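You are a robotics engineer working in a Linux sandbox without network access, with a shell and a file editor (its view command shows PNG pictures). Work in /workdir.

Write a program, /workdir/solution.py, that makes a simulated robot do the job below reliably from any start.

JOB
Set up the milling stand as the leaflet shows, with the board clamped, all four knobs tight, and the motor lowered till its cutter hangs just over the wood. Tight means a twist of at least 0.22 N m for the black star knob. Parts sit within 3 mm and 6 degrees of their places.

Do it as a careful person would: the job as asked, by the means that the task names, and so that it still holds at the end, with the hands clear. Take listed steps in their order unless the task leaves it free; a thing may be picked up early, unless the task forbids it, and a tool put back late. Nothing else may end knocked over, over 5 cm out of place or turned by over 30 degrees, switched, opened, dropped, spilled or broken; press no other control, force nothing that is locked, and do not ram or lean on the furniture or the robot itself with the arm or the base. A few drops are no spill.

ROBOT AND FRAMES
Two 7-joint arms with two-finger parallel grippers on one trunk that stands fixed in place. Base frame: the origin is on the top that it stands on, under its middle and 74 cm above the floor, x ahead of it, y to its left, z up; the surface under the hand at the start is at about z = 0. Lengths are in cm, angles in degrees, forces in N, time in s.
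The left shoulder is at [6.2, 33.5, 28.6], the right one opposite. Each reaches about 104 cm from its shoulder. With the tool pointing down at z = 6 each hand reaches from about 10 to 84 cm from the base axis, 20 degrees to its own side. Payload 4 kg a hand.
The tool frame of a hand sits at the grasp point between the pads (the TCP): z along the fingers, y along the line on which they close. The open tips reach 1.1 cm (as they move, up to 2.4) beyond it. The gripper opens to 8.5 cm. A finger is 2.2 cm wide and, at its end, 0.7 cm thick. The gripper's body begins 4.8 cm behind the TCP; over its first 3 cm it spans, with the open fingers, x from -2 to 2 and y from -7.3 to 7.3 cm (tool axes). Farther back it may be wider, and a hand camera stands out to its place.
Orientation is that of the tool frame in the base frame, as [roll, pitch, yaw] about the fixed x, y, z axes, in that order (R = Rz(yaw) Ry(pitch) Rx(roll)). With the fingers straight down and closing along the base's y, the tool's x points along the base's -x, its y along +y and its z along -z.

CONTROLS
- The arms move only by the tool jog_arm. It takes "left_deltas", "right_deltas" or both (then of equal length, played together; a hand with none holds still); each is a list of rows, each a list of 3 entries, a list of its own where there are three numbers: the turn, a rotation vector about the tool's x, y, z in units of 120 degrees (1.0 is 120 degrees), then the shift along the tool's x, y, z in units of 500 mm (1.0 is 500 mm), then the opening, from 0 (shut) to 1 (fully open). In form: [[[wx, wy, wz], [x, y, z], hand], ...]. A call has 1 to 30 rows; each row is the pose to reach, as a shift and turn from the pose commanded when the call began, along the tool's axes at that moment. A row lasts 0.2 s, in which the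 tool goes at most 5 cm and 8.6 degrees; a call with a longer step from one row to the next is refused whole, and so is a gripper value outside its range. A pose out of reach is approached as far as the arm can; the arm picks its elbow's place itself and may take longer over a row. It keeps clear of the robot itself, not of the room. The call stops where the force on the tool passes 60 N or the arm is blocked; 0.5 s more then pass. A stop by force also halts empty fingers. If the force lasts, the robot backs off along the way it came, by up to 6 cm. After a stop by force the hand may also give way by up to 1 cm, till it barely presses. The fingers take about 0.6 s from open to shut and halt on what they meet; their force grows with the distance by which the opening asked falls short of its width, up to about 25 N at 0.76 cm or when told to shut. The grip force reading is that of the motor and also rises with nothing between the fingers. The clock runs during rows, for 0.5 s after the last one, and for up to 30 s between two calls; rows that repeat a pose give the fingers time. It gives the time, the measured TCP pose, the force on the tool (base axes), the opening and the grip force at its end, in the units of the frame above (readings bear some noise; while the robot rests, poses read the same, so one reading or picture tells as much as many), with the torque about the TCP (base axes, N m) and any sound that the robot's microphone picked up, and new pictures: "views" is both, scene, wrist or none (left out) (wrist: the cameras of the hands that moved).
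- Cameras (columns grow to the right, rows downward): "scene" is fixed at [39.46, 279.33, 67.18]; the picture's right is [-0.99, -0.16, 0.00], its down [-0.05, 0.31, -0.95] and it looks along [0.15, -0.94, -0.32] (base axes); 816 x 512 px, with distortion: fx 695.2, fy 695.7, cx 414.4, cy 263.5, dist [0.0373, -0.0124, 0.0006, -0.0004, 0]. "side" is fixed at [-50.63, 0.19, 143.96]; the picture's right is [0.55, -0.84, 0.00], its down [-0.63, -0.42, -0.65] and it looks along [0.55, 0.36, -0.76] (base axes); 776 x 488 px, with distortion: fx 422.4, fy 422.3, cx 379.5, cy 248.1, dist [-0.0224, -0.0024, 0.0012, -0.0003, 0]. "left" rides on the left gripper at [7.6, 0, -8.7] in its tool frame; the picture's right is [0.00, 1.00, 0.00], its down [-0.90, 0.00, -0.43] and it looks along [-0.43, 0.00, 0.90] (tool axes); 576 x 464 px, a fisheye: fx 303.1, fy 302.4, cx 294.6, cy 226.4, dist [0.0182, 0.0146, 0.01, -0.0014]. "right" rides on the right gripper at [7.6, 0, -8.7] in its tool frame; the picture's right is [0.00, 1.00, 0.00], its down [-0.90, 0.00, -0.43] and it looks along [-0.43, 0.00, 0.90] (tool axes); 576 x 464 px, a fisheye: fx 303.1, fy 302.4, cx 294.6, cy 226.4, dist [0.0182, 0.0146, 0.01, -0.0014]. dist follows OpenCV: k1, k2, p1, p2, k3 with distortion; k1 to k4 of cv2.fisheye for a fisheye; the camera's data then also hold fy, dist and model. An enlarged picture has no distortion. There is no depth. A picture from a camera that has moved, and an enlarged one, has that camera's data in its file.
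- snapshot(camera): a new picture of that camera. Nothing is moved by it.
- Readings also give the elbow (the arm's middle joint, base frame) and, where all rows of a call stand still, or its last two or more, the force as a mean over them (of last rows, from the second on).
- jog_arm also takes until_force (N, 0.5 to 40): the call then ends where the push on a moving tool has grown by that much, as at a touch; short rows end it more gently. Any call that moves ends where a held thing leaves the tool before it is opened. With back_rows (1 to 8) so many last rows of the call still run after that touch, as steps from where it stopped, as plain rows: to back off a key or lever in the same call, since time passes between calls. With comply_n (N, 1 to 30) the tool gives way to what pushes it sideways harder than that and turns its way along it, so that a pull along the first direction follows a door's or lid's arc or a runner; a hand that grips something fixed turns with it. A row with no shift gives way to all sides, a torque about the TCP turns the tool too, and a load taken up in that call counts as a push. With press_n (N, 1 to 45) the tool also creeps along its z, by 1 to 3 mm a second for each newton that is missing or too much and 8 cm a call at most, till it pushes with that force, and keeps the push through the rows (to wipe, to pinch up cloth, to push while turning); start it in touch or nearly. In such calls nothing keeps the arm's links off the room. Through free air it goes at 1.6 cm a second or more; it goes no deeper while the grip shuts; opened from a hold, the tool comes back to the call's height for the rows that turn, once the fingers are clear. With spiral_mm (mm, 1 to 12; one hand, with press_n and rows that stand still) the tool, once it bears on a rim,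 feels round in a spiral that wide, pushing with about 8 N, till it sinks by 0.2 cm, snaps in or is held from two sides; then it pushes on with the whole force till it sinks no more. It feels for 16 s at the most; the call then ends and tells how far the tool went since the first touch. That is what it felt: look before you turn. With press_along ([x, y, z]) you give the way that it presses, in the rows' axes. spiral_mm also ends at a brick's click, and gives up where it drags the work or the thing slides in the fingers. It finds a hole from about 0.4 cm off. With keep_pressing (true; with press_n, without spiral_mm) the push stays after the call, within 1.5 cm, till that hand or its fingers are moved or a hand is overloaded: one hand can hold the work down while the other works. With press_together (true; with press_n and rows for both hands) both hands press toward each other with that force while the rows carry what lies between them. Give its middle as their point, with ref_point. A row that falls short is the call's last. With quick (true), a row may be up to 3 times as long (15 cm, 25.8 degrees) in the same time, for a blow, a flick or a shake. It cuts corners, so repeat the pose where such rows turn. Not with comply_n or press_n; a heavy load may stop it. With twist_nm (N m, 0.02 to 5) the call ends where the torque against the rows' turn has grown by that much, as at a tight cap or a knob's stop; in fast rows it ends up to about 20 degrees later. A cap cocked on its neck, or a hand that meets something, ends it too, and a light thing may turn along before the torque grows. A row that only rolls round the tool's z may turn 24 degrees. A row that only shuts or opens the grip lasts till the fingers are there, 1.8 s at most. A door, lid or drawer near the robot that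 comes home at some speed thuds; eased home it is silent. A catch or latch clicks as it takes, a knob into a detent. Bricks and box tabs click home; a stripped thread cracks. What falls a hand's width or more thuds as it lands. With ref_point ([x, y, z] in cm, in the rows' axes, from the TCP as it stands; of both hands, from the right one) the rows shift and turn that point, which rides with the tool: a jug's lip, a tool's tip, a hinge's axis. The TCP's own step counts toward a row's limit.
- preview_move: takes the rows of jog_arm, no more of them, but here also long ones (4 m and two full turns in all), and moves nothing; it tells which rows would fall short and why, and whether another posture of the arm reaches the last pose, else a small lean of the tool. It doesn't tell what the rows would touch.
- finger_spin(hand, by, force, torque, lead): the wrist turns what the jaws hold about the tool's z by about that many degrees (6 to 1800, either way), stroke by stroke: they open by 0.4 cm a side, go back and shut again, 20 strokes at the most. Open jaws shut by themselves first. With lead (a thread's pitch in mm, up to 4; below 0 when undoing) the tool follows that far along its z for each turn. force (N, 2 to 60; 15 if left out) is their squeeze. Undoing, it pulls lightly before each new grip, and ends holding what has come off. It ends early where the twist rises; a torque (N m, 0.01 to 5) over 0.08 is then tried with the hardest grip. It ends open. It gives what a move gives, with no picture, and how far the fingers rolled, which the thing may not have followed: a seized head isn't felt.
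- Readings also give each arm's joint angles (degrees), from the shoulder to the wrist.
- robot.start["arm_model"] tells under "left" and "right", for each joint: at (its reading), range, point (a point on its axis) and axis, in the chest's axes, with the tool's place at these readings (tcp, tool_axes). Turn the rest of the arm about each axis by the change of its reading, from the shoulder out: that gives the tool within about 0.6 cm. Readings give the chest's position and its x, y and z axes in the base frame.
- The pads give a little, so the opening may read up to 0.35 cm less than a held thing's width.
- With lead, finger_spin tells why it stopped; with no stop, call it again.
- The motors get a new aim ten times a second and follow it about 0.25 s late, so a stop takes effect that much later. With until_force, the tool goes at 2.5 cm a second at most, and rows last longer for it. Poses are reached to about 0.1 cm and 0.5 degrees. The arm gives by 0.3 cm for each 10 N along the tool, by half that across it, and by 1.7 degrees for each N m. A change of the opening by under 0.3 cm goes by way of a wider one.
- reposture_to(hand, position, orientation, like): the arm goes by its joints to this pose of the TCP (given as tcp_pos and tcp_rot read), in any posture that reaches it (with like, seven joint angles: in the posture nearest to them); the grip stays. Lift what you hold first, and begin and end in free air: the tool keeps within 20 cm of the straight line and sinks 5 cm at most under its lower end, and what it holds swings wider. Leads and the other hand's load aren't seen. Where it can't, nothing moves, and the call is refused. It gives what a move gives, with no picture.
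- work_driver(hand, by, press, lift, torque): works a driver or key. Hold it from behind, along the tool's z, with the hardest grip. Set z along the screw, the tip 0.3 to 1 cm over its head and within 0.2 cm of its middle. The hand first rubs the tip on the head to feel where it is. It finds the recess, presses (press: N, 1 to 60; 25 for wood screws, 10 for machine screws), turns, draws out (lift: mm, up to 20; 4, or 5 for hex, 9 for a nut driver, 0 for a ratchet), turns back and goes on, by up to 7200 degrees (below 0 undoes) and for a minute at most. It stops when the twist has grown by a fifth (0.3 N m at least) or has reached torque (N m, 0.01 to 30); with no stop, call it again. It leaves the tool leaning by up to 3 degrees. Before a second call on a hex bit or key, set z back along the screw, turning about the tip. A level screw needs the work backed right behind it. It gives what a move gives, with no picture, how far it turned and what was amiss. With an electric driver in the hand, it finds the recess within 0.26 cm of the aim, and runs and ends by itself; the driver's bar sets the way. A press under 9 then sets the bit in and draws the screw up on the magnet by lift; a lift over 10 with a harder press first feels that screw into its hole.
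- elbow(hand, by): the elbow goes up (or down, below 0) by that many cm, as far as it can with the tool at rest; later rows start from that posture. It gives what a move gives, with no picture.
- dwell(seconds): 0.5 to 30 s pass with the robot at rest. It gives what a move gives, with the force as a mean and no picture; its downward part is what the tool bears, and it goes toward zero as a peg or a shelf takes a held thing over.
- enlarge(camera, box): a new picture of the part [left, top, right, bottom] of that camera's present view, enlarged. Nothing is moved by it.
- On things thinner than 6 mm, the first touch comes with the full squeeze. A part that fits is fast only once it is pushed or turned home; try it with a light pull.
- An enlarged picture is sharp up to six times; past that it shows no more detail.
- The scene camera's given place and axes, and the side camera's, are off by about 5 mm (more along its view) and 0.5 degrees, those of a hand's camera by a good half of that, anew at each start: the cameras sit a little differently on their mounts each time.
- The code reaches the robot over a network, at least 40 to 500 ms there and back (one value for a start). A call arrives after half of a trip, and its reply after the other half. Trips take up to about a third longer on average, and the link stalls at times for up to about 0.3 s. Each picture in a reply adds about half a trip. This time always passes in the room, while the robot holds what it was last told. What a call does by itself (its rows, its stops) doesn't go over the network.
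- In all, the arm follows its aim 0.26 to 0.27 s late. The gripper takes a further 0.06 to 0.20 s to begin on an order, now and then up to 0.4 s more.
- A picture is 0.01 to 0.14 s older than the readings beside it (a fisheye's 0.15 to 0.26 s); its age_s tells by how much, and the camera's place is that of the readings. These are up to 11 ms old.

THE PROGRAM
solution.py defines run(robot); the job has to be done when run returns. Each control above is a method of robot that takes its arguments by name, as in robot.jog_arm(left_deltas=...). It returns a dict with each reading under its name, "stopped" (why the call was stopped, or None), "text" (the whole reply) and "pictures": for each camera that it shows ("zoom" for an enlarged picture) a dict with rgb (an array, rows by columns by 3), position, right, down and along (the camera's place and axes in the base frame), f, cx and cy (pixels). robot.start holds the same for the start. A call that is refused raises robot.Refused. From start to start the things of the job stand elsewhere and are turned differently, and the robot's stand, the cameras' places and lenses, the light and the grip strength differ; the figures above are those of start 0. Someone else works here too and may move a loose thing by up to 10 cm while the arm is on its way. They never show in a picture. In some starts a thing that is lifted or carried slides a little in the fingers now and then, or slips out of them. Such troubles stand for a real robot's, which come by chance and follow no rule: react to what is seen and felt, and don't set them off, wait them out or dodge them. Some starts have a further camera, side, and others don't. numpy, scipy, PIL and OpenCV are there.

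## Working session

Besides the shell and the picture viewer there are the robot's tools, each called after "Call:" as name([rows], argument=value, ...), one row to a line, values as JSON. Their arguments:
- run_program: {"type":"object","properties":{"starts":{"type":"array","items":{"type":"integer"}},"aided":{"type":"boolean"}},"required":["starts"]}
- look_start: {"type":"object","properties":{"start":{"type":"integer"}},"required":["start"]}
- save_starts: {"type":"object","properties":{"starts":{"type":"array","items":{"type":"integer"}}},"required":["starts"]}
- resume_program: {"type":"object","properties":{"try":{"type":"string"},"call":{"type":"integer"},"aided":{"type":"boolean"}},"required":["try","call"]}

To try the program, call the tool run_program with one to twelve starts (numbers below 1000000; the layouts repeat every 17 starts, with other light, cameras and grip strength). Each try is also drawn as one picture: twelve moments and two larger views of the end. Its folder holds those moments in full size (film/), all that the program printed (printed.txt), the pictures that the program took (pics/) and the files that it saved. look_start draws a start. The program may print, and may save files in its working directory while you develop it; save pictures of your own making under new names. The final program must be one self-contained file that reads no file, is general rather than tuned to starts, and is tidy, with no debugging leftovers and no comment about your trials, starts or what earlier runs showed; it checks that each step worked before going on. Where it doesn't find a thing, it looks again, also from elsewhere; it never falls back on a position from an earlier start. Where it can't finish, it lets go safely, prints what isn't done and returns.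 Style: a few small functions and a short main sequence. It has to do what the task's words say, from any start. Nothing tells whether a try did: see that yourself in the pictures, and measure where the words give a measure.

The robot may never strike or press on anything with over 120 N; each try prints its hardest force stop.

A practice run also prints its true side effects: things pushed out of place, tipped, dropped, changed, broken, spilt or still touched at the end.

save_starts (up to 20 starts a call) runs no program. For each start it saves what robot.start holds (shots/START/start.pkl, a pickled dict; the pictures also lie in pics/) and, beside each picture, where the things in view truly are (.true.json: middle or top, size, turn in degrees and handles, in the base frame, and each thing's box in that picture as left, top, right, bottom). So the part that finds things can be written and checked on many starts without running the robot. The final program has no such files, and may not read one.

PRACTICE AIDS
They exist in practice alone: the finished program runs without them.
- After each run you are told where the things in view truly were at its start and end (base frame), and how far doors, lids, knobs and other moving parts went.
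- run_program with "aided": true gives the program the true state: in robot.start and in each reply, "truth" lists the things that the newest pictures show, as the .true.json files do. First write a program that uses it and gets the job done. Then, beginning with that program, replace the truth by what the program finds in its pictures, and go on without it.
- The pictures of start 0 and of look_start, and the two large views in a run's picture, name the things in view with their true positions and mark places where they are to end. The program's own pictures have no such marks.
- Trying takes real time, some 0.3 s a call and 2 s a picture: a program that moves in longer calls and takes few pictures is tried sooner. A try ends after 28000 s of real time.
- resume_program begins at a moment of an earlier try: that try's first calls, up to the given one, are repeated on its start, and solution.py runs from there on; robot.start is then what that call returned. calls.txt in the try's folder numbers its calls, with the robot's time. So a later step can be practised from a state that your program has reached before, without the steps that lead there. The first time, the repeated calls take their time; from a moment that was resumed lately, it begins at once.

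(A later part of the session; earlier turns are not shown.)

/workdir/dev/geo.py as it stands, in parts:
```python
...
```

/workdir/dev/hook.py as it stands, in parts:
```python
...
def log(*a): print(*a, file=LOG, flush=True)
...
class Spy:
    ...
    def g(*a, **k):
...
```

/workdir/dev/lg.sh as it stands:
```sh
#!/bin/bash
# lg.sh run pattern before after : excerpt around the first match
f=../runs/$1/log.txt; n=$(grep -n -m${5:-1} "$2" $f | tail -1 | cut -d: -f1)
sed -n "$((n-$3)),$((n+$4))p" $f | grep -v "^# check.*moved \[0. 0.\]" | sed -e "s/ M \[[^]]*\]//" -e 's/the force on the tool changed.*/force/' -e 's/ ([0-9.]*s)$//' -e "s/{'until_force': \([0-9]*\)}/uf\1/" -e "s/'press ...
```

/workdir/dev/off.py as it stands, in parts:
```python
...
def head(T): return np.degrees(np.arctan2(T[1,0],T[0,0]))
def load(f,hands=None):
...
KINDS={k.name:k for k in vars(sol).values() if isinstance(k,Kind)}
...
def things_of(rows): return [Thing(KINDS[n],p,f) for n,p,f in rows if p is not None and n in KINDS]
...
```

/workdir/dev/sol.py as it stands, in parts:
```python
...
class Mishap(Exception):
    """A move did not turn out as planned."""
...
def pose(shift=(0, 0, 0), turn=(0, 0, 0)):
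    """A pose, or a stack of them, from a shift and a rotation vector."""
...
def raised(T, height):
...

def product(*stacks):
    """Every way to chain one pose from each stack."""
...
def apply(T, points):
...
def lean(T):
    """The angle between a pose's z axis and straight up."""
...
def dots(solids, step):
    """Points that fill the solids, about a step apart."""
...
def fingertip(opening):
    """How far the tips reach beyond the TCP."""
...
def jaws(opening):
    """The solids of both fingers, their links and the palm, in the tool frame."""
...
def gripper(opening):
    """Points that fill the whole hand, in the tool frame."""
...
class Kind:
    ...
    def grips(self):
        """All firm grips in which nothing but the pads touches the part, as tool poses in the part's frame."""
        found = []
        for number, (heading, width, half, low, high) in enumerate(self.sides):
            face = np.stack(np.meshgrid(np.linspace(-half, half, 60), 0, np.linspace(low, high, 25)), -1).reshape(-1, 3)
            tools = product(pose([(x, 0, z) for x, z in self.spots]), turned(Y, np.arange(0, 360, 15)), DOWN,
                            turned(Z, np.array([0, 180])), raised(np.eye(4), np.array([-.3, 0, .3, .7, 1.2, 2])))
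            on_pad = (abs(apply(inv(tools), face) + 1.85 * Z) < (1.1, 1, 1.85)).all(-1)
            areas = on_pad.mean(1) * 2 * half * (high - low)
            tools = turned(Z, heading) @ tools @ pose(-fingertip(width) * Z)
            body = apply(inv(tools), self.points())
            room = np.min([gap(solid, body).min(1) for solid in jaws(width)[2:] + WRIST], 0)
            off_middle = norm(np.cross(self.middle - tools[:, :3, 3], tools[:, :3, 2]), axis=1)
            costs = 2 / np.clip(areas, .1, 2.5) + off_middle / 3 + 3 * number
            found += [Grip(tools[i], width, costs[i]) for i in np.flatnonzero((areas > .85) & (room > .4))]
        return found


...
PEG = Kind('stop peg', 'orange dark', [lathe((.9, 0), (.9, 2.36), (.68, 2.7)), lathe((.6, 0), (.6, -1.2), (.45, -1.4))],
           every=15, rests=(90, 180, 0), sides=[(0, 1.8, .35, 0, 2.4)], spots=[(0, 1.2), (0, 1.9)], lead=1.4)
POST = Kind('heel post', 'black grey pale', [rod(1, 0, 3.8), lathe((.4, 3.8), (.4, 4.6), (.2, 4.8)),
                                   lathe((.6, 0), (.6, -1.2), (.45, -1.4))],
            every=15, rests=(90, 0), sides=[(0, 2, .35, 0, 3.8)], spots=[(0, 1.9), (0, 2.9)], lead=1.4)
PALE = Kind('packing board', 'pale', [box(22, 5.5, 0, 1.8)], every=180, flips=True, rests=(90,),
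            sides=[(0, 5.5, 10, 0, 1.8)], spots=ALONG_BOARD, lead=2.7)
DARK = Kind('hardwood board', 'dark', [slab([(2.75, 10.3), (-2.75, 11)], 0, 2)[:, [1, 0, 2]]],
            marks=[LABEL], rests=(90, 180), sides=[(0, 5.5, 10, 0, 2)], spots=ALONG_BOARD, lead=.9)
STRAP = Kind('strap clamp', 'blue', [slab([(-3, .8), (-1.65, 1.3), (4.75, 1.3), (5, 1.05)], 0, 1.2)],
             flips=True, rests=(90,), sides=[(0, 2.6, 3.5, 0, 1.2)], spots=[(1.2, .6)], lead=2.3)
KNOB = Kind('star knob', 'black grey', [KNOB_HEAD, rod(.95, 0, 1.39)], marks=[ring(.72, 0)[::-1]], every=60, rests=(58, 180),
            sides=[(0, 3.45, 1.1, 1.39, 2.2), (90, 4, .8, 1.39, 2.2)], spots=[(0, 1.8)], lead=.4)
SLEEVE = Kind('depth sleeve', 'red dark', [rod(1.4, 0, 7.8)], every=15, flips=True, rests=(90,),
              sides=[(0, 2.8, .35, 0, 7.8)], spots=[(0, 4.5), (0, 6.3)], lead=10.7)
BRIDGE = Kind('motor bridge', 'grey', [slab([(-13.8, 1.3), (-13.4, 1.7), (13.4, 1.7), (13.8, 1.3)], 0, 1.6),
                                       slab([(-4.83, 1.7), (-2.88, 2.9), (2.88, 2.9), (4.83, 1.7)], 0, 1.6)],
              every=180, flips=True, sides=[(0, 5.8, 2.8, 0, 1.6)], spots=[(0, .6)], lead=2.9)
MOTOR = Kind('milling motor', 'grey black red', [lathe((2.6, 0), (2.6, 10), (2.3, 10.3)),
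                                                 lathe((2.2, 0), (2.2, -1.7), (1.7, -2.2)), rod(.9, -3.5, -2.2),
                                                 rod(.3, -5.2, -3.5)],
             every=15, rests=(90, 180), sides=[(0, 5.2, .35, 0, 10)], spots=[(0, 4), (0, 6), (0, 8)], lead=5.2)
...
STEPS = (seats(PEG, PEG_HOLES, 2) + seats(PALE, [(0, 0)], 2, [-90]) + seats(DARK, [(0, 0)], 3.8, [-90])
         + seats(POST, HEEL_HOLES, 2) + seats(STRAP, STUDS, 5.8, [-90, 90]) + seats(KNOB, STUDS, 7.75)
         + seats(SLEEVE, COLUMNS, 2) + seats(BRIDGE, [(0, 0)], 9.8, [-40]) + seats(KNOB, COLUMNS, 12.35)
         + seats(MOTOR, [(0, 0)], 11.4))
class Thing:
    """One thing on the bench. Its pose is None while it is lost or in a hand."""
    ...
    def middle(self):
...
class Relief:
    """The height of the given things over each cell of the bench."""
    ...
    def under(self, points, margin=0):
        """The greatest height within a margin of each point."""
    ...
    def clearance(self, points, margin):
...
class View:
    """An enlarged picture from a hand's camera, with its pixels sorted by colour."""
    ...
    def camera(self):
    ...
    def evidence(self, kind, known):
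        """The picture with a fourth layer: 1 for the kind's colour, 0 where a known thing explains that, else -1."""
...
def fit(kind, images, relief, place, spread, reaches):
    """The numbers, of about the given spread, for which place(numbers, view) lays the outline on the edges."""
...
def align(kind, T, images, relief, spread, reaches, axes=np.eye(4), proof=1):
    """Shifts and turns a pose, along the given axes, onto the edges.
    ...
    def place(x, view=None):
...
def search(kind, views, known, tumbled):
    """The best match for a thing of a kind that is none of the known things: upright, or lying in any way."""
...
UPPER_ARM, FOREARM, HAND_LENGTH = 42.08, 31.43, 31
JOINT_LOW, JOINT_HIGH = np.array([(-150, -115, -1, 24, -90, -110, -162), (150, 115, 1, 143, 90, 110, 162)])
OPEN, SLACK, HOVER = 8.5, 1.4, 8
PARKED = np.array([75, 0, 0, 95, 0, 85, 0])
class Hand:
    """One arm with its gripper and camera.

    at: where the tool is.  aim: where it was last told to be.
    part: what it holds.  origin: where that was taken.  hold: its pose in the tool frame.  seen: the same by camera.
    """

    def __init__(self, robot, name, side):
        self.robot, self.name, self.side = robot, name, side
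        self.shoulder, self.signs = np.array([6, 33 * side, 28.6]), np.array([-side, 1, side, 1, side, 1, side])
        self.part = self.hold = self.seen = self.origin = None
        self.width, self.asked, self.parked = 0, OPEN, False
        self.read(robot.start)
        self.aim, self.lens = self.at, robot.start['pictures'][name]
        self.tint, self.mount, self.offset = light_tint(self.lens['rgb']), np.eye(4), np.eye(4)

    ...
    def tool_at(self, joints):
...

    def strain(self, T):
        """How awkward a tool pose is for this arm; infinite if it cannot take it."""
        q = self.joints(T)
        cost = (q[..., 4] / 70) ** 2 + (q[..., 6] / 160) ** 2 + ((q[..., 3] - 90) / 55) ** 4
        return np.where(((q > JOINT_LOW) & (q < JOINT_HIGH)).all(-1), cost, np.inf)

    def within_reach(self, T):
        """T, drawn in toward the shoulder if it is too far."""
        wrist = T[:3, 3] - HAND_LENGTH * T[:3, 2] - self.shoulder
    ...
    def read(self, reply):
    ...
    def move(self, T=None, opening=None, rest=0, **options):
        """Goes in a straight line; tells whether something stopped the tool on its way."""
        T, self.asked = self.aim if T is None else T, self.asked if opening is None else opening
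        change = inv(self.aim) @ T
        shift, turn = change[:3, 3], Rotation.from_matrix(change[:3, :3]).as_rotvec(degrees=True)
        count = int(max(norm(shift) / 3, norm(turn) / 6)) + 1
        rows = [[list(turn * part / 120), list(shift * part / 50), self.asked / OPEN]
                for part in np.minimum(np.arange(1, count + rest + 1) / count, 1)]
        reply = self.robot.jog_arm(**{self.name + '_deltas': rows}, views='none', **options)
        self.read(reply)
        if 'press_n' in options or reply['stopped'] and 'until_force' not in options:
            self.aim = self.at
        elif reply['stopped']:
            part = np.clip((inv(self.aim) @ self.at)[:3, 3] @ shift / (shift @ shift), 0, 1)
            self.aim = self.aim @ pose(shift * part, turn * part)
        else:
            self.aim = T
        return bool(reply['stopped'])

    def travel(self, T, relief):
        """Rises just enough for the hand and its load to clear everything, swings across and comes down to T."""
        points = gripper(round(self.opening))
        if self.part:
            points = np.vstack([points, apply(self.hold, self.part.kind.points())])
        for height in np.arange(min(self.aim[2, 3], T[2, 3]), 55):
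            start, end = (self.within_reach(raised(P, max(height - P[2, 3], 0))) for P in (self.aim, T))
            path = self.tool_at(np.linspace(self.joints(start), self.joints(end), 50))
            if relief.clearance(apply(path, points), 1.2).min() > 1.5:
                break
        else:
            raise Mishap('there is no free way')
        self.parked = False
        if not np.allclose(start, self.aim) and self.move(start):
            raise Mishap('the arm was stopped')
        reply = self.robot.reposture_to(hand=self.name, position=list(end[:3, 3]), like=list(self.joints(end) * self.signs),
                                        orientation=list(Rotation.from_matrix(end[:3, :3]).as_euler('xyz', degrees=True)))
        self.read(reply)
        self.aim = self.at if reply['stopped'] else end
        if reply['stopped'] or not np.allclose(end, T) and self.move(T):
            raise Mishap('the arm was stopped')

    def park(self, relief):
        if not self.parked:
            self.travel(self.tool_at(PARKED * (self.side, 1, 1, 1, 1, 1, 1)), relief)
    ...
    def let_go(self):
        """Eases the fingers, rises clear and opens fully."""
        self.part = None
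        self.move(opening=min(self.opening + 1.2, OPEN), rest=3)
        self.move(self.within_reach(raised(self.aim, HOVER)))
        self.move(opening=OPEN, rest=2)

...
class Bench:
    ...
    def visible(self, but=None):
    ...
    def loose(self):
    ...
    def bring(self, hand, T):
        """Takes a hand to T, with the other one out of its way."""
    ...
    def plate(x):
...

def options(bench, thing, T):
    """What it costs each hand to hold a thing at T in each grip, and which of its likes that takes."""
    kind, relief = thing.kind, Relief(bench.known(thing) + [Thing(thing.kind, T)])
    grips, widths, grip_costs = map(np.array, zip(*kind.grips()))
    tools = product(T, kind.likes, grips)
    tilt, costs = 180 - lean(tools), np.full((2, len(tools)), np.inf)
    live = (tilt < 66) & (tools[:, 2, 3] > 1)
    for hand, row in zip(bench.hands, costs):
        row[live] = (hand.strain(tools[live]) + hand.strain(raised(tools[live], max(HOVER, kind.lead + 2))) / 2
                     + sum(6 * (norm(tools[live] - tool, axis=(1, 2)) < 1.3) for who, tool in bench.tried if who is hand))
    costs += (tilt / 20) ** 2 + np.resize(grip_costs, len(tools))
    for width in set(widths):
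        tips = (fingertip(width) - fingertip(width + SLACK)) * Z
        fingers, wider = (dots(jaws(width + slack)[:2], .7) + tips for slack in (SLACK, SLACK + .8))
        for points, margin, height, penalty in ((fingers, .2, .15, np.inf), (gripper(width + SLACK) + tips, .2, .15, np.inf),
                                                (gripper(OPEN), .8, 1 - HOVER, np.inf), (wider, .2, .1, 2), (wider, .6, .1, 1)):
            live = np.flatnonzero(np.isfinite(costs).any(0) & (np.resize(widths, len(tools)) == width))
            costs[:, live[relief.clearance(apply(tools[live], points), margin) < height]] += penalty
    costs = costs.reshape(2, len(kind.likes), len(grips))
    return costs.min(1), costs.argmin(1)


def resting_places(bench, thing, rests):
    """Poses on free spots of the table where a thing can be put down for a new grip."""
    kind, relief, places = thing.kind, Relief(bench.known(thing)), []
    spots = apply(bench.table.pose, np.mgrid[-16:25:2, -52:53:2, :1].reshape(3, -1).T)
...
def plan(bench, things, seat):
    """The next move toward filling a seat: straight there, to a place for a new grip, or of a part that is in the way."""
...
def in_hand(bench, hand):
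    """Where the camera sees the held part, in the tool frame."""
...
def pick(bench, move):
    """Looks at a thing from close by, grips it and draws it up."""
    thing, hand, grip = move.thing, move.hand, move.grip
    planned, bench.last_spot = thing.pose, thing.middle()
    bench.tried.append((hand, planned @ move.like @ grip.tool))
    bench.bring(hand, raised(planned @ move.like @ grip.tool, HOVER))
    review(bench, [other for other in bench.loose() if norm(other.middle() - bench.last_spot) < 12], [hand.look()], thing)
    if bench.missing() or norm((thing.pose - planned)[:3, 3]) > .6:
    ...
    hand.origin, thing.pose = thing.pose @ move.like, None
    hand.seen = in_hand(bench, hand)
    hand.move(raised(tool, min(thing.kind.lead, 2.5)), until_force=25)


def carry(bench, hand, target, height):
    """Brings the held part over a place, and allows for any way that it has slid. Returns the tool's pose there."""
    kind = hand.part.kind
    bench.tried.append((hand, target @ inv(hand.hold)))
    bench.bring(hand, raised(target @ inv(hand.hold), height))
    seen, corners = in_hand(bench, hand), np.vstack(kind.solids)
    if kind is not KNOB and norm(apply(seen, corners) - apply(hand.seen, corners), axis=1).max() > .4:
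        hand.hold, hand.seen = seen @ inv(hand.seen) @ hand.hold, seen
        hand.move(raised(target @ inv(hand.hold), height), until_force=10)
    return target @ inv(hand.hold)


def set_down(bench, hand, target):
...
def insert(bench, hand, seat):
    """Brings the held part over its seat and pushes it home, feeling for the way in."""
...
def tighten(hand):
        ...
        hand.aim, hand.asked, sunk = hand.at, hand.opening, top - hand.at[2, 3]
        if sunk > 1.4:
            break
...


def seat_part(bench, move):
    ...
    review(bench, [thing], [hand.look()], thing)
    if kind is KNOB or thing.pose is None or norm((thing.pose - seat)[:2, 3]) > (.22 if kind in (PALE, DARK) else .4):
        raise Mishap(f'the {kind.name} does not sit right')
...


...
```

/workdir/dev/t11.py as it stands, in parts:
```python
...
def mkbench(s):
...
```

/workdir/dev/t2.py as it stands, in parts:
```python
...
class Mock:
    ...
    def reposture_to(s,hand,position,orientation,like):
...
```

```bash
cd /workdir/dev; cat > t21.py <<'E'
from off import *
from multiprocessing import Pool
# hover views: the view before the first in-hand view of a pick
def one(d):
    fs=sorted(glob.glob(d+'/v*.pkl')); ds=[pickle.load(open(f,'rb')) for f in fs]; out=[]
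    for i in range(1,len(fs)):
        if ds[i]['held'] and not ds[i-1]['held']:
            v=load(fs[i-1]); kind=KINDS[ds[i]['held']]; th=things_of(v.d['things']); mid=apply(ds[i]['at']@ds[i]['hold'],kind.middle[None])[0]
            p=min([t for t in th if t.kind is kind],key=lambda t:norm(t.middle()[:2]-mid[:2])); known=[t for t in th if t is not p and t.kind.colours]
            c=[t for t in v.d['truth'] or [] if t['name'].endswith(kind.name) and norm(p.middle()-t['centre'])<1.5]
            if not c: continue
            m=align(kind,p.pose,{v:v.evidence(kind,known)},Relief(known),(1,1,0,0,0,8),(1.2,.8,.5,.3,.2),proof=.5)
            e=Thing(kind,m.pose).middle()-c[0]['centre']; out.append((kind.name,fs[i-1][8:-4],v.hand.at[:3,:3].T@e,m.pose[:3,:3].T@e,v.hand.at[:3,:3].T@(p.middle()-c[0]['centre']),m.score,p.middle()))
    return out
if __name__=='__main__':
    rows=sum(Pool(2).map(one,sys.argv[1:]),[])
    for k in sorted({r[0] for r in rows}):
        rs=[r for r in rows if r[0]==k]; E=np.array([r[2] for r in rs])*10; P=np.array([r[3] for r in rs])*10; B=np.array([r[4] for r in rs])*10
        print(k,len(rs),'tool mean',E.mean(0)[:2].round(1),'sd',E.std(0)[:2].round(1),'part mean',P.mean(0)[:2].round(1),'before: mean',B.mean(0)[:2].round(1),'sd',B.std(0)[:2].round(1),'min score',round(min(r[5] for r in rs),2))
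        print('    ',*[f"{r[1]},{r[6][0]:.0f},{r[6][1]:.0f} {(r[2][:2]*10).round().astype(int)}" for r in rs if norm(r[2][:2])>.27])
E
export OMP_NUM_THREADS=1 OPENBLAS_NUM_THREADS=1; python3 t21.py ../runs/013_* ../runs/014_*
```

```text
depth sleeve 20 tool mean [-0.1  0.1] sd [0.4 0.8] part mean [0.1 0.1] before: mean [-0.4  0.2] sd [0.8 1.1] min score 0.89
    
hardwood board 15 tool mean [-0.3 -0.1] sd [0.6 0.6] part mean [-0.2 -0.1] before: mean [-0.2 -0.4] sd [1.1 0.9] min score 0.99
    
heel post 27 tool mean [-0.3 -0. ] sd [0.6 0.7] part mean [-0.3  0. ] before: mean [-0.   0.1] sd [1.1 0.7] min score 0.7
    
milling motor 8 tool mean [ 0.2 -0. ] sd [0.4 0.6] part mean [0.1 0.2] before: mean [-0.2  0.3] sd [0.5 0.7] min score 0.78
    
motor bridge 8 tool mean [-0.1 -0. ] sd [1.  0.8] part mean [ 0.1 -0. ] before: mean [ 0.2 -0.3] sd [0.7 0.5] min score 0.96
    
packing board 14 tool mean [-0.3  0. ] sd [0.7 0.5] part mean [-0.1 -0.2] before: mean [-0.2 -0.3] sd [0.8 1.5] min score 0.93
    
star knob 25 tool mean [-0.2  0.1] sd [0.7 0.4] part mean [-0.2 -0.1] before: mean [-0. -0.] sd [0.7 0.6] min score 0.53
    
stop peg 58 tool mean [-0.1 -0.2] sd [0.6 0.7] part mean [-0.   0.2] before: mean [ 0.  -0.4] sd [0.8 0.9] min score 0.9
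    
strap clamp 24 tool mean [-0.7 -0.1] sd [0.9 0.7] part mean [-0.6  0.1] before: mean [-0.2 -0.2] sd [1.  1.1] min score 0.91
    
```

```bash
cd /workdir/dev; for s in 26 27 20; do python3 steps.py ../runs/014_start$s | sed -E 's/<[^>]*>//g' | grep -E '#####|!!|REFUSED|PRESS' | cut -c1-300; done; W=330 ./lg.sh 014_start26 "MISHAP\|REFUSED" 8 1; W=330 ./lg.sh 014_start27 "MISHAP\|REFUSED" 6 1
```

```text
##### ../runs/014_start26
dept slee: L0 !! hand fell short L0   [74s]
##### ../runs/014_start27
star knob: L0 REFUSED L0   spin spin spin [232s]
dept slee: L15 !! hand fell short L15 !! hand fell short R30   SP[0 0 0] [114s]
##### ../runs/014_start20
stop peg: L0 !!ething is not where it was L0   [35s]
263 947s l jog  [14.14, 63.27, 40.87] [-179.9, 0.0, 75.0] F [0.8, 0.6, 0.4] w 8.46 [-78, 0, -2, 87, 0, 92, 0]
264 957s l rep  [15.29, -24.15, 40.84] [179.8, 0.0, -16.5] F [0.8, 0.3, -0.6] w 8.46 [80, 43, 0, 22, 0, 113, -64]
265 958s l jog  [15.43, -24.92, 28.25] [179.8, 0.0, -16.5] F [-0.7, -0.5, 0.6] w 8.46 [80, 40, 0, 52, 0, 87, -64]
266 view left f 237.7
# check depth sleeve 1.00 True [15.56, -25.7, 0.0] hd -1.2 lean 0.0 moved [-0.01 -0.02] err [-0.04, -0.1, 0.0] true yaw -120.0 tilt 0
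267 961s l jog  [15.43, -24.93, 28.24] [179.8, 0.0, -16.5] F [0.0, 1.0, -1.3] w 4.25 [80, 40, 0, 52, 0, 87, -64]
268 963s l jog uf8 [15.47, -24.92, 24.24] [179.8, 0.0, -16.5] F [0.0, 0.4, -0.8] w 4.25 [80, 41, -1, 58, 0, 80, -64]
269 964s l jog uf6 [15.46, -24.92, 23.52] [179.8, 0.0, -16.5] F [-0.2, 0.2, 0.0] w 4.25 [80, 41, -1, 59, 0, 79, -64]
!! MISHAP the hand fell short
270 966s l jog  [15.46, -24.91, 23.53] [179.8, 0.0, -16.5] F [0.6, 0.7, 0.5] w 5.43 [80, 41, -1, 59, 0, 79, -64]
233 705s r jog  [30.53, -22.18, 10.32] [179.9, -0.6, -162.6] F [0.6, -0.4, 1.0] w 6.4 [80, 39, 84, 136, -51, 53, -122]
234 706s r jog  [30.48, -22.14, 18.43] [179.8, -0.5, -162.6] F [0.8, -0.3, 0.5] w 6.4 [93, 33, 102, 128, -36, 65, -134]
235 708s r jog  [30.49, -22.15, 18.4] [179.9, -0.6, -162.6] F [0.3, 0.1, 1.0] w 8.48 [93, 33, 102, 128, -36, 65, -134]
==== star knob -> [30.27, 2.12, 7.75] hd 0.9 lean 0.0
# plan star knob left cost 3.3 tilt 0 at [ 20.1 -33.8   2.9] grip [0.  0.  2.9] w 3.45 to seat
236 717s r rep  [14.09, -63.27, 36.92] [180.0, 0.2, -75.1] F [0.5, -0.3, -0.3] w 8.48 [-59, 0, 16, 95, 0, 85, 0]
237 reposture_to REFUSED it found no way there; nothing moved {'position': [19.9, -32.9, 23.9], 'like': [78.0, 59.7, 0.0, 21.0, -0.0, 99.3, 8.7], 'orientation': [180.0, 0.0, -86.8]}
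# plan star knob left cost 3.9 tilt 0 at [ 20.1 -33.8   3.8] grip [0.  0.  3.8] w 3.45 to seat
```

```bash
cd /workdir/dev; grep -h -B1 "REFUSED" ../runs/01[234]_*/log.txt | cut -c1-220; python3 - <<'E'
import re,glob,collections
c=collections.Counter(); n=0
for f in glob.glob('/workdir/runs/01[34]_*/log.txt'):
    for l in open(f):
        m=re.search(r' w \S+ \[(.*?)\]',l)
        if m:
            q=[int(a) for a in m[1].split(',')]; n+=1
            if abs(q[2])>25: c[(f.split('/')[3],l.split()[3])]+=1
print(n,c)
E
W=250 ./lg.sh 014_start27 "^235 " 16 0 | cut -c1-210
```

```text
323 1163s r jog  [25.23, -52.55, 20.43] [-179.9, 45.0, 38.9] F [0.0, -0.5, -0.8] M [0.01, 0.04, 0.04] w 2.8 [-10, 24, 0, 117, 33, 75, 28]
324 reposture_to REFUSED it found no way there; nothing moved {'position': [40.4, -26.6, 20.4], 'like': [29.2, 39.6, -0.0, 87.1, 21.1, 93.8, -155.9], 'orientation': [-180.0, -45.0, -120.3]}
--
236 717s r rep  [14.09, -63.27, 36.92] [180.0, 0.2, -75.1] F [0.5, -0.3, -0.3] M [-0.03, 0.01, 0.0] w 8.48 [-59, 0, 16, 95, 0, 85, 0]
237 reposture_to REFUSED it found no way there; nothing moved {'position': [19.9, -32.9, 23.9], 'like': [78.0, 59.7, 0.0, 21.0, -0.0, 99.3, 8.7], 'orientation': [180.0, 0.0, -86.8]}
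3605 Counter({('013_start7', 'fin'): 12, ('013_start7', 'jog'): 12, ('014_start20', 'jog'): 12, ('013_start12', 'fin'): 11, ('014_start14', 'fin'): 11, ('014_start14', 'jog'): 11, ('014_start27', 'fin'): 11, ('014_start27', 'jog'): 11, ('013_start12', 'jog'): 10, ('014_start20', 'fin'): 10, ('014_start25', 'fin'): 9, ('014_start15', 'fin'): 9, ('013_start17', 'fin'): 9, ('014_start15', 'jog'): 8, ('014_start26', 'fin'): 8, ('014_start26', 'jog'): 7, ('014_start16', 'jog'): 7, ('014_start16', 'fin'): 7, ('014_start25', 'jog'): 6, ('013_start17', 'jog'): 6, ('014_start25', 'rep'): 4, ('013_start17', 'rep'): 3, ('014_start14', 'rep'): 2, ('014_start15', 'rep'): 2, ('014_start26', 'rep'): 2, ('014_start16', 'rep'): 2, ('013_start12', 'rep'): 1, ('014_start21', 'jog'): 1, ('014_start18', 'jog'): 1, ('013_start7', 'rep'): 1, ('014_start27', 'rep'): 1, ('014_start28', 'rep'): 1})
221 506s r jog uf8 [30.31, -45.55, 7.44] [-179.9, 0.2, -26.2] F [-0.2, -0.2, -0.5] w 4.82 [-28, 22, 0, 136, 0, 22, 0]
222 509s r jog uf6 [30.34, -45.57, 3.47] [-179.9, 0.1, -26.2] F [0.8, -0.3, 0.1] w 4.82 [-28, 29, 0, 138, 0, 12, 0]
223 510s r jog  [30.35, -45.59, 3.47] [-179.9, 0.1, -26.2] F [-0.5, -0.3, 0.5] w 3.45 [-28, 29, 0, 138, 0, 12, 0]
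224 view right f 237.7
# in_hand star knob seen-hold [ 0.17 -0.07  0.15] rot(tool) [-0.1 -4.7  0.5] | hold  hd -26.2
225 512s r jog uf25 [30.37, -45.63, 3.86] [-179.9, 0.2, -26.2] F [-0.4, 0.4, 0.7] w 3.45 [-28, 28, 0, 137, 0, 13, 0]
226 513s r jog  [30.41, -45.66, 9.0] [-179.9, 0.1, -26.2] F [0.4, 0.6, -0.6] w 3.45 [-28, 19, 0, 135, 0, 25, 1]
227 516s r rep  [30.45, -22.21, 13.65] [-179.8, 0.3, 0.0] F [0.0, -1.1, 0.2] w 3.45 [21, 11, -1, 132, 0, 36, -23]
228 view right f 237.7
# in_hand star knob seen-hold [-0.09  0.01 -0.09] rot(tool) [0.1 3.  0.1] | hold  hd -0.0
229 519s r jog uf5 [30.48, -22.19, 11.22] [179.9, 0.0, -0.1] F [0.6, -0.2, 1.8] w 3.45 [22, 14, -1, 134, 1, 30, -24] stopped in row 1 (right hand): force
230 586s r fin {'by': 1800, 'lead': 1.25, 'torque': 0.35, 'force': 20} [30.5, -22.19, 10.8] [179.8, 0.3, 129.6] F [0.3, 0.1, 0.0] w 5.18 [81, 58, 103, 136, -59, 74, -175] fingers rolled: 950.0 strokes: 6
231 647s r fin {'by': 1800, 'lead': 1.25, 'torque': 0.35, 'force': 20} [30.53, -22.19, 10.56] [-179.4, -0.1, 129.6] F [-0.5, -0.4, -0.4] w 5.18 [80, 58, 101, 136, -58, 75, -175] fingers rolled: 720.0 strokes: 5
232 704s r fin {'by': 1800, 'lead': 1.25, 'torque': 0.35, 'force': 20} [30.54, -22.18, 10.33] [179.9, -0.6, -162.6] F [0.3, -0.1, -0.1] w 5.18 [80, 39, 84, 136, -51, 53, -122] fingers rolled: 501.0 strokes: 5 s
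233 705s r jog  [30.53, -22.18, 10.32] [179.9, -0.6, -162.6] F [0.6, -0.4, 1.0] w 6.4 [80, 39, 84, 136, -51, 53, -122]
234 706s r jog  [30.48, -22.14, 18.43] [179.8, -0.5, -162.6] F [0.8, -0.3, 0.5] w 6.4 [93, 33, 102, 128, -36, 65, -134]
235 708s r jog  [30.49, -22.15, 18.4] [179.9, -0.6, -162.6] F [0.3, 0.1, 1.0] w 8.48 [93, 33, 102, 128, -36, 65, -134]
```

```bash
cd /workdir/dev; python3 - <<'E'
def sub(p,*pairs):
    s=open(p).read()
    for a,b in zip(pairs[::2],pairs[1::2]):
        assert s.count(a)==1,(p,a,s.count(a)); s=s.replace(a,b)
    open(p,'w').write(s)
import inspect,textwrap
open('ed.py','w').write('''def sub(p,*pairs):
    p='/workdir/dev/src/'+[f for f in __import__('os').listdir('/workdir/dev/src') if f.startswith(str(p))][0]
    s=open(p).read()
    for a,b in zip(pairs[::2],pairs[1::2]):
        assert s.count(a)==1,(p,a,s.count(a)); s=s.replace(a,b)
    open(p,'w').write(s)
def func(p,name,new):
    import re
    p='/workdir/dev/src/'+[f for f in __import__('os').listdir('/workdir/dev/src') if f.startswith(str(p))][0]
    s=open(p).read(); m=re.search(r'^( *)def '+name+r'\\(',s,re.M); ind=m[1]
    e=re.search(r'\\n+(?= {0,%d}\\S)|\\n*\\Z'%len(ind),s[m.end():]); 
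    open(p,'w').write(s[:m.start()]+new.strip('\\n')+s[m.end()+e.start():])
''')
E
python3 - <<'E'
import sys; sys.path.insert(0,'/workdir/dev')
from ed import *
sub(2,"np.array([-.3, 0, .3, .7, 1.2, 2])","np.array([-.4, -.15, 0, .3, .7, 1.2, 2])","(areas > .85)","(areas > .55)")
func(4,'strain','''
    def strain(self, T):
        """How awkward a tool pose is for this arm; infinite if it cannot take it."""
        q, wrist = self.joints(T), T[..., :2, 3] - HAND_LENGTH * T[..., :2, 2]
        to_other_arm = norm([T[..., :2, 3], wrist] - self.shoulder[:2] * (1, -1), axis=-1).min(0)
        cost = (q[..., 4] / 70) ** 2 + (q[..., 6] / 160) ** 2 + ((q[..., 3] - 90) / 55) ** 4 + 12 * (to_other_arm < 17)
        return np.where(((q > JOINT_LOW) & (q < JOINT_HIGH)).all(-1) & (to_other_arm > 13), cost, np.inf)
''')
sub(4,"""        if 'press_n' in options or reply['stopped'] and 'until_force' not in options:
            self.aim = self.at
        elif reply['stopped']:
            part = np.clip((inv(self.aim) @ self.at)[:3, 3] @ shift / (shift @ shift), 0, 1)
            self.aim = self.aim @ pose(shift * part, turn * part)
        else:
            self.aim = T
        return bool(reply['stopped'])
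""","""        stopped = bool(reply['stopped']) or norm((T - self.at)[:3, 3]) > 1
        if reply['stopped'] and 'until_force' in options:
            part = np.clip((inv(self.aim) @ self.at)[:3, 3] @ shift / (shift @ shift), 0, 1)
            self.aim = self.aim @ pose(shift * part, turn * part)
        else:
            self.aim = self.at if stopped or 'press_n' in options else T
        return stopped

    def swing(self, joints):
        \"\"\"Goes to a posture by the joints.\"\"\"
        T = self.tool_at(joints)
        reply = self.robot.reposture_to(hand=self.name, position=list(T[:3, 3]), like=list(joints * self.signs),
                                        orientation=list(Rotation.from_matrix(T[:3, :3]).as_euler('xyz', degrees=True)))
        self.read(reply)
        self.aim = self.at if reply['stopped'] else T
        if reply['stopped']:
            raise Mishap('the arm was stopped')
""")
func(4,'travel','''
    def travel(self, T, relief):
        """Rises just enough for the hand and its load to clear everything, swings across and comes down to T."""
        points = gripper(round(self.opening))
        if self.part:
            points = np.vstack([points, apply(self.hold, self.part.kind.points())])
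        for height in np.arange(min(self.aim[2, 3], T[2, 3]), 55):
            start, end = (self.within_reach(raised(P, max(height - P[2, 3], 0))) for P in (self.aim, T))
            postures = np.linspace(self.joints(start), self.joints(end), 49)
            if relief.clearance(apply(self.tool_at(postures), points), 1.2).min() > 1.5:
                break
        else:
            raise Mishap('there is no free way')
        self.parked = False
        if not np.allclose(start, self.aim) and self.move(start):
            raise Mishap('the arm was stopped')
        try:
            self.swing(postures[-1])
        except self.robot.Refused:
            for joints in postures[12::12]:
                self.swing(joints)
        if not np.allclose(end, T) and self.move(T):
            raise Mishap('the arm was stopped')
''')
func(4,'look','''
    def look(self, zoom=1):
        middle = np.array(self.lens['rgb'].shape[1::-1]) // 2
        half = int(middle.min() / zoom)
        reply = self.robot.enlarge(camera=self.name, box=np.r_[middle - half, middle + half].tolist())
        return View(self, reply['pictures']['zoom'])
''')
func(6,'options','''
def options(bench, thing, T):
    """What it costs each hand to hold a thing at T in each grip, and which of its likes that takes."""
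    kind, others = thing.kind, bench.known(thing)
    ground, relief = Relief(others), Relief(others + [Thing(kind, T)])
    grips, widths, grip_costs = map(np.array, zip(*kind.grips()))
    tools = product(T, kind.likes, grips)
    tilt, costs = 180 - lean(tools), np.full((2, len(tools)), np.inf)
    live = (tilt < 66) & (tools[:, 2, 3] > 1)
    for hand, row in zip(bench.hands, costs):
        row[live] = (hand.strain(tools[live]) + hand.strain(raised(tools[live], max(HOVER, kind.lead + 2))) / 2
                     + sum(6 * (norm(tools[live] - tool, axis=(1, 2)) < 1.3) for who, tool in bench.tried if who is hand))
    costs += (tilt / 20) ** 2 + np.resize(grip_costs, len(tools))
    for width in set(widths):
        tips = (fingertip(width) - fingertip(width + SLACK)) * Z
        shut, eased, wide = (dots(jaws(width + slack)[:2], .7) + tips * (slack > 0) for slack in (0, SLACK, SLACK + .8))
        for points, around, margin, height, penalty in (
                (shut, ground, .2, .1, np.inf), (eased, relief, .2, .1, np.inf),
                (gripper(width + SLACK) + tips, relief, .2, .1, np.inf), (gripper(OPEN), relief, .8, 1 - HOVER, np.inf),
                (wide, relief, .2, .2, 2), (wide, relief, .6, .2, 1)):
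            live = np.flatnonzero(np.isfinite(costs).any(0) & (np.resize(widths, len(tools)) == width))
            costs[:, live[around.clearance(apply(tools[live], points), margin) < height]] += penalty
    costs = costs.reshape(2, len(kind.likes), len(grips))
    return costs.min(1), costs.argmin(1)
''')
func(7,'in_hand','''
def allow_for_slide(bench, hand):
    """Looks whether the held part has sunk or swung between the pads, and tells if it has."""
    view, kind, known = hand.look(), hand.part.kind, bench.visible()
    pads, down = pose((fingertip(hand.width) - 1) * Z), -hand.at[2, :3] * (1, 0, 1)

    def held(sink, swing, aside=0, roll=0, yaw=0):
        return pads @ pose(sink * down + aside * Y, (roll, swing, yaw)) @ inv(pads) @ hand.hold

    sink, swing, *_ = fit(kind, {view: view.evidence(kind, known)}, Relief(known), lambda x, _: hand.at @ held(*x),
                          (1, 3, .1, 2, 3), (1, .7, .5, .3, .2))
    hand.hold = held(sink * (sink > .35), swing * (abs(swing) > 4.5 and kind is not KNOB))
''')
sub(7,"    hand.seen = in_hand(bench, hand)\n","",", and tells if it has.",".")
func(7,'carry','''
def carry(bench, hand, target, height):
    """Brings the held part over a place. Returns the tool's pose that sets it there."""
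    planned = target @ inv(hand.hold)
    bench.tried.append((hand, planned))
    bench.bring(hand, raised(planned, height))
    allow_for_slide(bench, hand)
    tool = target @ inv(hand.hold)
    if not np.allclose(tool, planned):
        hand.move(raised(tool, height), until_force=10)
    return tool
''')
sub(7,"        if sunk > 1.4:","        if sunk > 1.4 or hand.opening < 2:","(.22 if kind","(.2 if kind")
sub(4,"  seen: the same by camera.","","self.hold = self.seen = ","self.hold = ")
E
cat > mc.py <<'E'
from off import *
import t2,collections
from multiprocessing import Pool
from t11 import mkbench
def finish(b,things,seat,kind):
    txt=''
    for _ in range(6):
        try: m=plan(b,things,seat)
        except Mishap: return False,txt+' INF'
        tool=m.thing.pose@m.like@m.grip.tool; t2_=m.target@m.grip.tool
        txt+=f" {m.hand.name[0]}{180-lean(tool):.0f}>{180-lean(t2_):.0f}"+('' if m.thing.kind is kind else '('+m.thing.kind.name[-4:]+')')
        m.thing.pose=m.target; things=[m.thing] if m.thing.kind is kind else things
        if m.to_seat: return True,txt
    return False,txt+' LOOP'
def state(s,i):
    b=mkbench(s)
    for kind,seat in STEPS[:i]:
        t=[t for t in b.loose() if t.kind is kind][0]; t.pose=b.plate.pose@seat; t.fixed=True
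        if kind is KNOB: t.pose=raised(t.pose,-.75)
    return b
def sample_drop(n):
    r=np.random.default_rng(n); s=r.integers(1,13); i=r.integers(len(STEPS)); b=state(s,i); kind,seat=STEPS[i]; seat=b.plate.pose@seat
    th=[t for t in b.loose() if t.kind is kind][0]; rel=Relief(b.known(th)); a=th.pose[:2,3]
    P={PEG:[0,.85,.1,.05],POST:[0,1,0],KNOB:[.4,.25,.35],SLEEVE:[.1,.9],STRAP:[.93,.07],PALE:[.95,.05],DARK:[.85,.05,.1],BRIDGE:[1],MOTOR:[0,.9,.1]}[kind]
    k=r.choice(len(P),p=P)
    for _ in range(3000):
        xy=a+(seat[:2,3]-a)*r.random()+r.normal(0,8,2); z=float(rel.under(xy)); T=pose((*xy,z),r.uniform(0,360)*Z)@kind.rests[k]
        pts=apply(T,kind.points()); u=rel.under(pts); loc=apply(inv(b.plate.pose),np.array([[*xy,0]]))[0]
        if np.ptp(u)<.05 and z<6 and abs(loc[1])<60 and -35<loc[0]<30: break
    else: return None
    th.pose=T; return b,th,seat,s,i,k,loc
def one(n):
    c=sample_drop(n)
    if c is None: return n,None
    b,th,seat,s,i,k,loc=c; t0=time.process_time(); T=th.pose; ok,txt=finish(b,[th],seat,th.kind)
    return n,(th.kind.name,int(k),ok,f"#{n} L{s} step{i} at {T[:3,3].round(1)} rel {loc[:2].round(1)} hd{head(T):.0f}{txt} {time.process_time()-t0:.0f}s")
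if __name__=='__main__':
    a=sys.argv[1:]; ns=range(*map(int,a[0].split(':'))) if ':' in a[0] else list(map(int,a)); st=collections.defaultdict(list)
    for n,r in Pool(2).imap(one,ns):
        if r: st[r[:2]].append(r)
    for k in sorted(st):
        print(k,sum(r[2] for r in st[k]),'/',len(st[k]),[r[3].split(' hd')[1].split(' ',1)[1] for r in st[k] if r[2]][:4])
        for r in st[k]:
            if not r[2]: print('     ',r[3])
E
export OMP_NUM_THREADS=1 OPENBLAS_NUM_THREADS=1; time python3 mc.py 0:150
```

```text
('depth sleeve', 0) 3 / 3 ['l0>0 2s', 'r30>30 2s', 'l15>15 2s']
('depth sleeve', 1) 15 / 15 ['r45>45 1s', 'r45>45 1s', 'r45>45 1s', 'l33>60 1s']
('hardwood board', 0) 5 / 5 ['l15>15 0s', 'l0>0 0s', 'r0>0 0s', 'l15>15 0s']
('hardwood board', 1) 0 / 1 []
      #58 L7 step5 at [ 9.8 -6.4  2.8] rel [-20.8  13.7] hd51 INF 16s
('hardwood board', 2) 0 / 2 []
      #8 L9 step5 at [18.7 49.1  2. ] rel [-11.9  29.7] hd70 INF 27s
      #91 L9 step5 at [24.3 44.3  2. ] rel [-6.4 24.9] hd172 INF 21s
('heel post', 1) 13 / 16 ['l0>0 l45>45 6s', 'l30>60 0s', 'l45>45 1s', 'l21>15 l45>45 5s']
      #49 L1 step6 at [22.7 15.2  3. ] rel [-7.9 -5.3] hd40 INF 18s
      #90 L8 step6 at [45.5 24.6  1. ] rel [15.1  4.8] hd0 INF 29s
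      #143 L12 step7 at [41.5 21.4  1. ] rel [10.9 21.5] hd-91 INF 18s
('milling motor', 1) 9 / 9 ['r33>60 2s', 'r45>45 3s', 'l30>60 1s', 'r45>45 1s']
('motor bridge', 0) 11 / 11 ['r0>0 1s', 'l0>0 1s', 'r0>0 0s', 'r0>0 0s']
('packing board', 0) 6 / 6 ['r15>15 2s', 'l0>0 3s', 'l0>0 0s', 'r0>0 1s']
('star knob', 0) 17 / 17 ['l0>0 1s', 'l0>0 0s', 'r0>0 0s', 'l0>0 r0>0 2s']
('star knob', 1) 12 / 15 ['r27>45 l0>0 3s', 'r27>45 r0>0 2s', 'r2>60 l0>0 2s', 'l32>32 r27>45 r0>0 7s']
      #108 L1 step15 at [8.  3.7 0.8] rel [-22.6 -16.8] hd27 INF 20s
      #125 L6 step15 at [ 12.1 -27.    0.8] rel [-18.7  -6.8] hd43 INF 19s
      #131 L6 step11 at [ 24.9 -12.    2.8] rel [-5.8  8.2] hd-5 INF 19s
('star knob', 2) 7 / 14 ['l0>0 r0>0 10s', 'r15>15 r0>0 8s', 'r0>0 r0>0 8s', 'l0>0 l0>0 6s']
      #13 L11 step15 at [ 15.6 -17.1   2.4] rel [-14.8 -17.6] hd158 INF 18s
      #28 L8 step15 at [16.7 22.4  2.4] rel [-13.7   2.7] hd119 INF 17s
      #63 L6 step10 at [ 25.3 -29.4   4.4] rel [-5.5 -9.3] hd-4 INF 10s
      #66 L12 step16 at [ 21.8 -34.    2.4] rel [ -8.9 -33.9] hd37 INF 15s
      #98 L5 step16 at [23.2  5.6  4.4] rel [ -7.3 -14.6] hd126 INF 19s
      #104 L9 step15 at [18.7 -3.1  2.5] rel [-12.  -22.5] hd-89 INF 19s
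      #118 L5 step16 at [6.6 7.4 2.5] rel [-23.9 -12.9] hd13 INF 18s
('stop peg', 1) 19 / 21 ['l0>0 r45>45 7s', 'l45>45 1s', 'l30>60 1s', 'l45>45 0s']
      #85 L9 step0 at [33.4 29.4  2.9] rel [ 2.7 10. ] hd-74 INF 24s
      #127 L7 step1 at [ 17.7 -25.8   0.9] rel [-12.8  -5.7] hd17 r30>30(knob) INF 46s
('stop peg', 2) 3 / 3 ['r45>45 r45>45 6s', 'l45>45 r45>45 6s', 'r45>45 l45>45 6s']
('strap clamp', 0) 10 / 11 ['l0>0 0s', 'l0>0 0s', 'r15>15 0s', 'l0>0 0s']
      #95 L6 step9 at [45.5 -1.9  0. ] rel [14.8 18.2] hd108 INF 19s
('strap clamp', 1) 0 / 1 []
      #1 L6 step9 at [39.   2.9  1.3] rel [ 8.3 23. ] hd-11 INF 26s
real	6m24.757s
user	11m48.907s
sys	0m30.043s
```

```bash
cd /workdir/dev; python3 - <<'E'
from ed import *
sub(4,"8.5, 1.4, 8","8.5, .9, 8","min(self.opening + 1.2, OPEN)","min(self.opening + SLACK, OPEN)")
sub(2,"spots=[(0, 1.8)], lead=.4","spots=[(0, 1.8), (0, 1.35)], lead=.4")
sub(6,"SLACK + .8","SLACK + 1.2")
E
cat > mc2.py <<'E'
from mc import *
def one(n):
    b,th,seat,s,i,k,loc=sample_drop(n); c,_=options(b,th,th.pose); T=th.pose
    near=[(t.kind.name[-5:],(t.middle()-th.middle())[:2].round(1).tolist()) for t in b.known(th) if norm((t.middle()-th.middle())[:2])<9]
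    txt=f"#{n} {th.kind.name} rest{k} rel {loc[:2].round(1)} hd{head(T):.0f} picks {np.isfinite(c).sum(1)} "
    if np.isfinite(c).any(): txt+=finish(b,[th],seat,th.kind)[1]
    return txt+f' {near}'
if __name__=='__main__':
    for r in Pool(2).imap(one,list(map(int,sys.argv[1:]))): print(r,flush=True)
E
export OMP_NUM_THREADS=1 OPENBLAS_NUM_THREADS=1; time python3 mc2.py 49 90 143 108 125 131 13 28 63 66 98 104 118 85 127 95 8 91
```

```text
#49 heel post rest1 rel [-7.9 -5.3] hd40 picks [4 8]  r21>15 r45>45 [('p peg', [3.1, 1.6])]
#90 heel post rest1 rel [15.1  4.8] hd0 picks [0 0]  []
#143 heel post rest1 rel [10.9 21.5] hd-91 picks [8 0]  l15>15 r60>30 []
#108 star knob rest1 rel [-22.6 -16.8] hd27 picks [0 0]  []
#125 star knob rest1 rel [-18.7  -6.8] hd43 picks [0 0]  [(' base', [-6.8, -5.2])]
#131 star knob rest1 rel [-5.8  8.2] hd-5 picks [0 0]  [('clamp', [5.9, 6.1]), ('p peg', [2.2, -2.1])]
#13 star knob rest2 rel [-14.8 -17.6] hd158 picks [57 14]  INF []
#28 star knob rest2 rel [-13.7   2.7] hd119 picks [0 4]  INF [('leeve', [4.5, 5.0])]
#63 star knob rest2 rel [-5.5 -9.3] hd-4 picks [2 0]  INF [('clamp', [5.5, -3.9]), ('p peg', [1.7, 4.3]), (' post', [5.5, -6.5])]
#66 star knob rest2 rel [ -8.9 -33.9] hd37 picks [60  9]  INF []
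#98 star knob rest2 rel [ -7.3 -14.6] hd126 picks [58 53]  INF [('clamp', [7.3, 1.4]), (' knob', [7.3, 2.4]), (' post', [7.3, -1.2])]
#104 star knob rest2 rel [-12.  -22.5] hd-89 picks [58 45]  INF []
#118 star knob rest2 rel [-23.9 -12.9] hd13 picks [15 42]  INF []
#85 stop peg rest1 rel [ 2.7 10. ] hd-74 picks [0 0]  []
#127 stop peg rest1 rel [-12.8  -5.7] hd17 picks [0 0]  []
#95 strap clamp rest0 rel [14.8 18.2] hd108 picks [12 12]  r15>15 []
#8 hardwood board rest2 rel [-11.9  29.7] hd70 picks [85  0]  INF []
#91 hardwood board rest2 rel [-6.4 24.9] hd172 picks [67  0]  INF []
real	1m19.871s
user	2m21.246s
sys	0m5.642s
```

```bash
cd /workdir/dev; cat > t22.py <<'E'
from mc import *
b,th,seat,s,i,k,loc=sample_drop(104); G=KNOB.grips(); print(len(G))
def feas(T):
    c,_=options(b,th,T); return sorted({(round(lean(G[j].tool)),G[j].width) for j in np.flatnonzero(np.isfinite(c).any(0))}),np.isfinite(c).any(0)
print('all',sorted({(round(lean(g.tool)),g.width) for g in G}))
a=feas(th.pose); print('pick',a[0])
P=resting_places(b,th,KNOB.rests[1:2]); print(len(P)); U=np.any([feas(T)[1] for T in P[:12]],0); print('58',sorted({(round(lean(G[j].tool)),G[j].width) for j in np.flatnonzero(U)}),(U&a[1]).sum())
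for j in np.flatnonzero(a[1]|U):
    if G[j].width==4 and 110<lean(G[j].tool)<125 or 55<lean(G[j].tool)<65: print(round(lean(G[j].tool)),G[j].width,(G[j].tool@pose(fingertip(4)*Z))[:3,3].round(2),G[j].tool[:3,1].round(),a[1][j],U[j])
E
export OMP_NUM_THREADS=1 OPENBLAS_NUM_THREADS=1; python3 t22.py | head -50
```

```text
1070
all [(0, 3.45), (0, 4), (15, 3.45), (15, 4), (30, 3.45), (30, 4), (45, 3.45), (45, 4), (60, 3.45), (60, 4), (75, 3.45), (75, 4), (90, 3.45), (90, 4), (105, 3.45), (105, 4), (120, 3.45), (120, 4), (135, 3.45), (135, 4), (150, 3.45), (150, 4), (165, 3.45), (165, 4), (180, 3.45), (180, 4)]
pick [(0, 3.45), (0, 4), (15, 3.45), (15, 4), (30, 3.45), (30, 4), (45, 3.45)]
36
58 [(60, 4), (75, 4), (90, 4), (105, 4), (120, 4), (135, 3.45), (135, 4), (150, 4), (165, 4), (180, 4)] 0
120 4 [0.  0.  1.8] [ 1. -0.  0.] False True
120 4 [-0.   -0.26  1.65] [ 1. -0.  0.] False True
120 4 [-0.   -0.61  1.45] [ 1. -0.  0.] False True
120 4 [-0.   -1.04  1.2 ] [ 1. -0.  0.] False True
120 4 [0.  0.  1.8] [-1.  0.  0.] False True
120 4 [-0.   -0.26  1.65] [-1.  0.  0.] False True
120 4 [-0.   -0.61  1.45] [-1.  0.  0.] False True
120 4 [-0.   -1.04  1.2 ] [-1.  0.  0.] False True
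60 4 [0.  0.  1.8] [-1.  0.  0.] False True
60 4 [-0.   -0.26  1.95] [-1.  0.  0.] False True
60 4 [-0.   -0.61  2.15] [-1.  0.  0.] False True
60 4 [-0.   -1.04  2.4 ] [-1.  0.  0.] False True
60 4 [0.  0.  1.8] [ 1. -0. -0.] False True
60 4 [0.   0.26 1.95] [ 1. -0. -0.] False True
60 4 [0.   0.61 2.15] [ 1. -0. -0.] False True
60 4 [0.   1.04 2.4 ] [ 1. -0. -0.] False True
120 4 [0.  0.  1.8] [ 1. -0.  0.] False True
120 4 [0.   0.26 1.65] [ 1. -0.  0.] False True
120 4 [0.   0.61 1.45] [ 1. -0.  0.] False True
120 4 [0.   1.04 1.2 ] [ 1. -0.  0.] False True
120 4 [0.  0.  1.8] [-1.  0. -0.] False True
120 4 [0.   0.26 1.65] [-1.  0. -0.] False True
120 4 [0.   0.61 1.45] [-1.  0. -0.] False True
120 4 [0.   1.04 1.2 ] [-1.  0. -0.] False True
120 4 [0.   0.13 1.42] [ 1. -0.  0.] False True
120 4 [0.   0.   1.35] [ 1. -0.  0.] False True
120 4 [-0.   -0.26  1.2 ] [ 1. -0.  0.] False True
120 4 [-0.   -0.61  1.  ] [ 1. -0.  0.] False True
120 4 [-0.   -1.04  0.75] [ 1. -0.  0.] False True
120 4 [0.   0.13 1.42] [-1.  0.  0.] False True
120 4 [0.   0.   1.35] [-1.  0.  0.] False True
120 4 [-0.   -0.26  1.2 ] [-1.  0.  0.] False True
120 4 [-0.   -0.61  1.  ] [-1.  0.  0.] False True
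120 4 [-0.   -1.04  0.75] [-1.  0.  0.] False True
60 4 [-0.   -0.26  1.5 ] [-1.  0.  0.] False True
60 4 [-0.   -0.61  1.7 ] [-1.  0.  0.] False True
60 4 [0.   0.26 1.5 ] [ 1. -0. -0.] False True
60 4 [0.   0.61 1.7 ] [ 1. -0. -0.] False True
120 4 [-0.   -0.13  1.42] [ 1. -0.  0.] False True
120 4 [0.   0.   1.35] [ 1. -0.  0.] False True
120 4 [0.   0.26 1.2 ] [ 1. -0.  0.] False True
120 4 [0.   0.61 1.  ] [ 1. -0.  0.] False True
120 4 [0.   1.04 0.75] [ 1. -0.  0.] False True
120 4 [-0.   -0.13  1.42] [-1.  0. -0.] False True
120 4 [0.   0.   1.35] [-1.  0. -0.] False True
```

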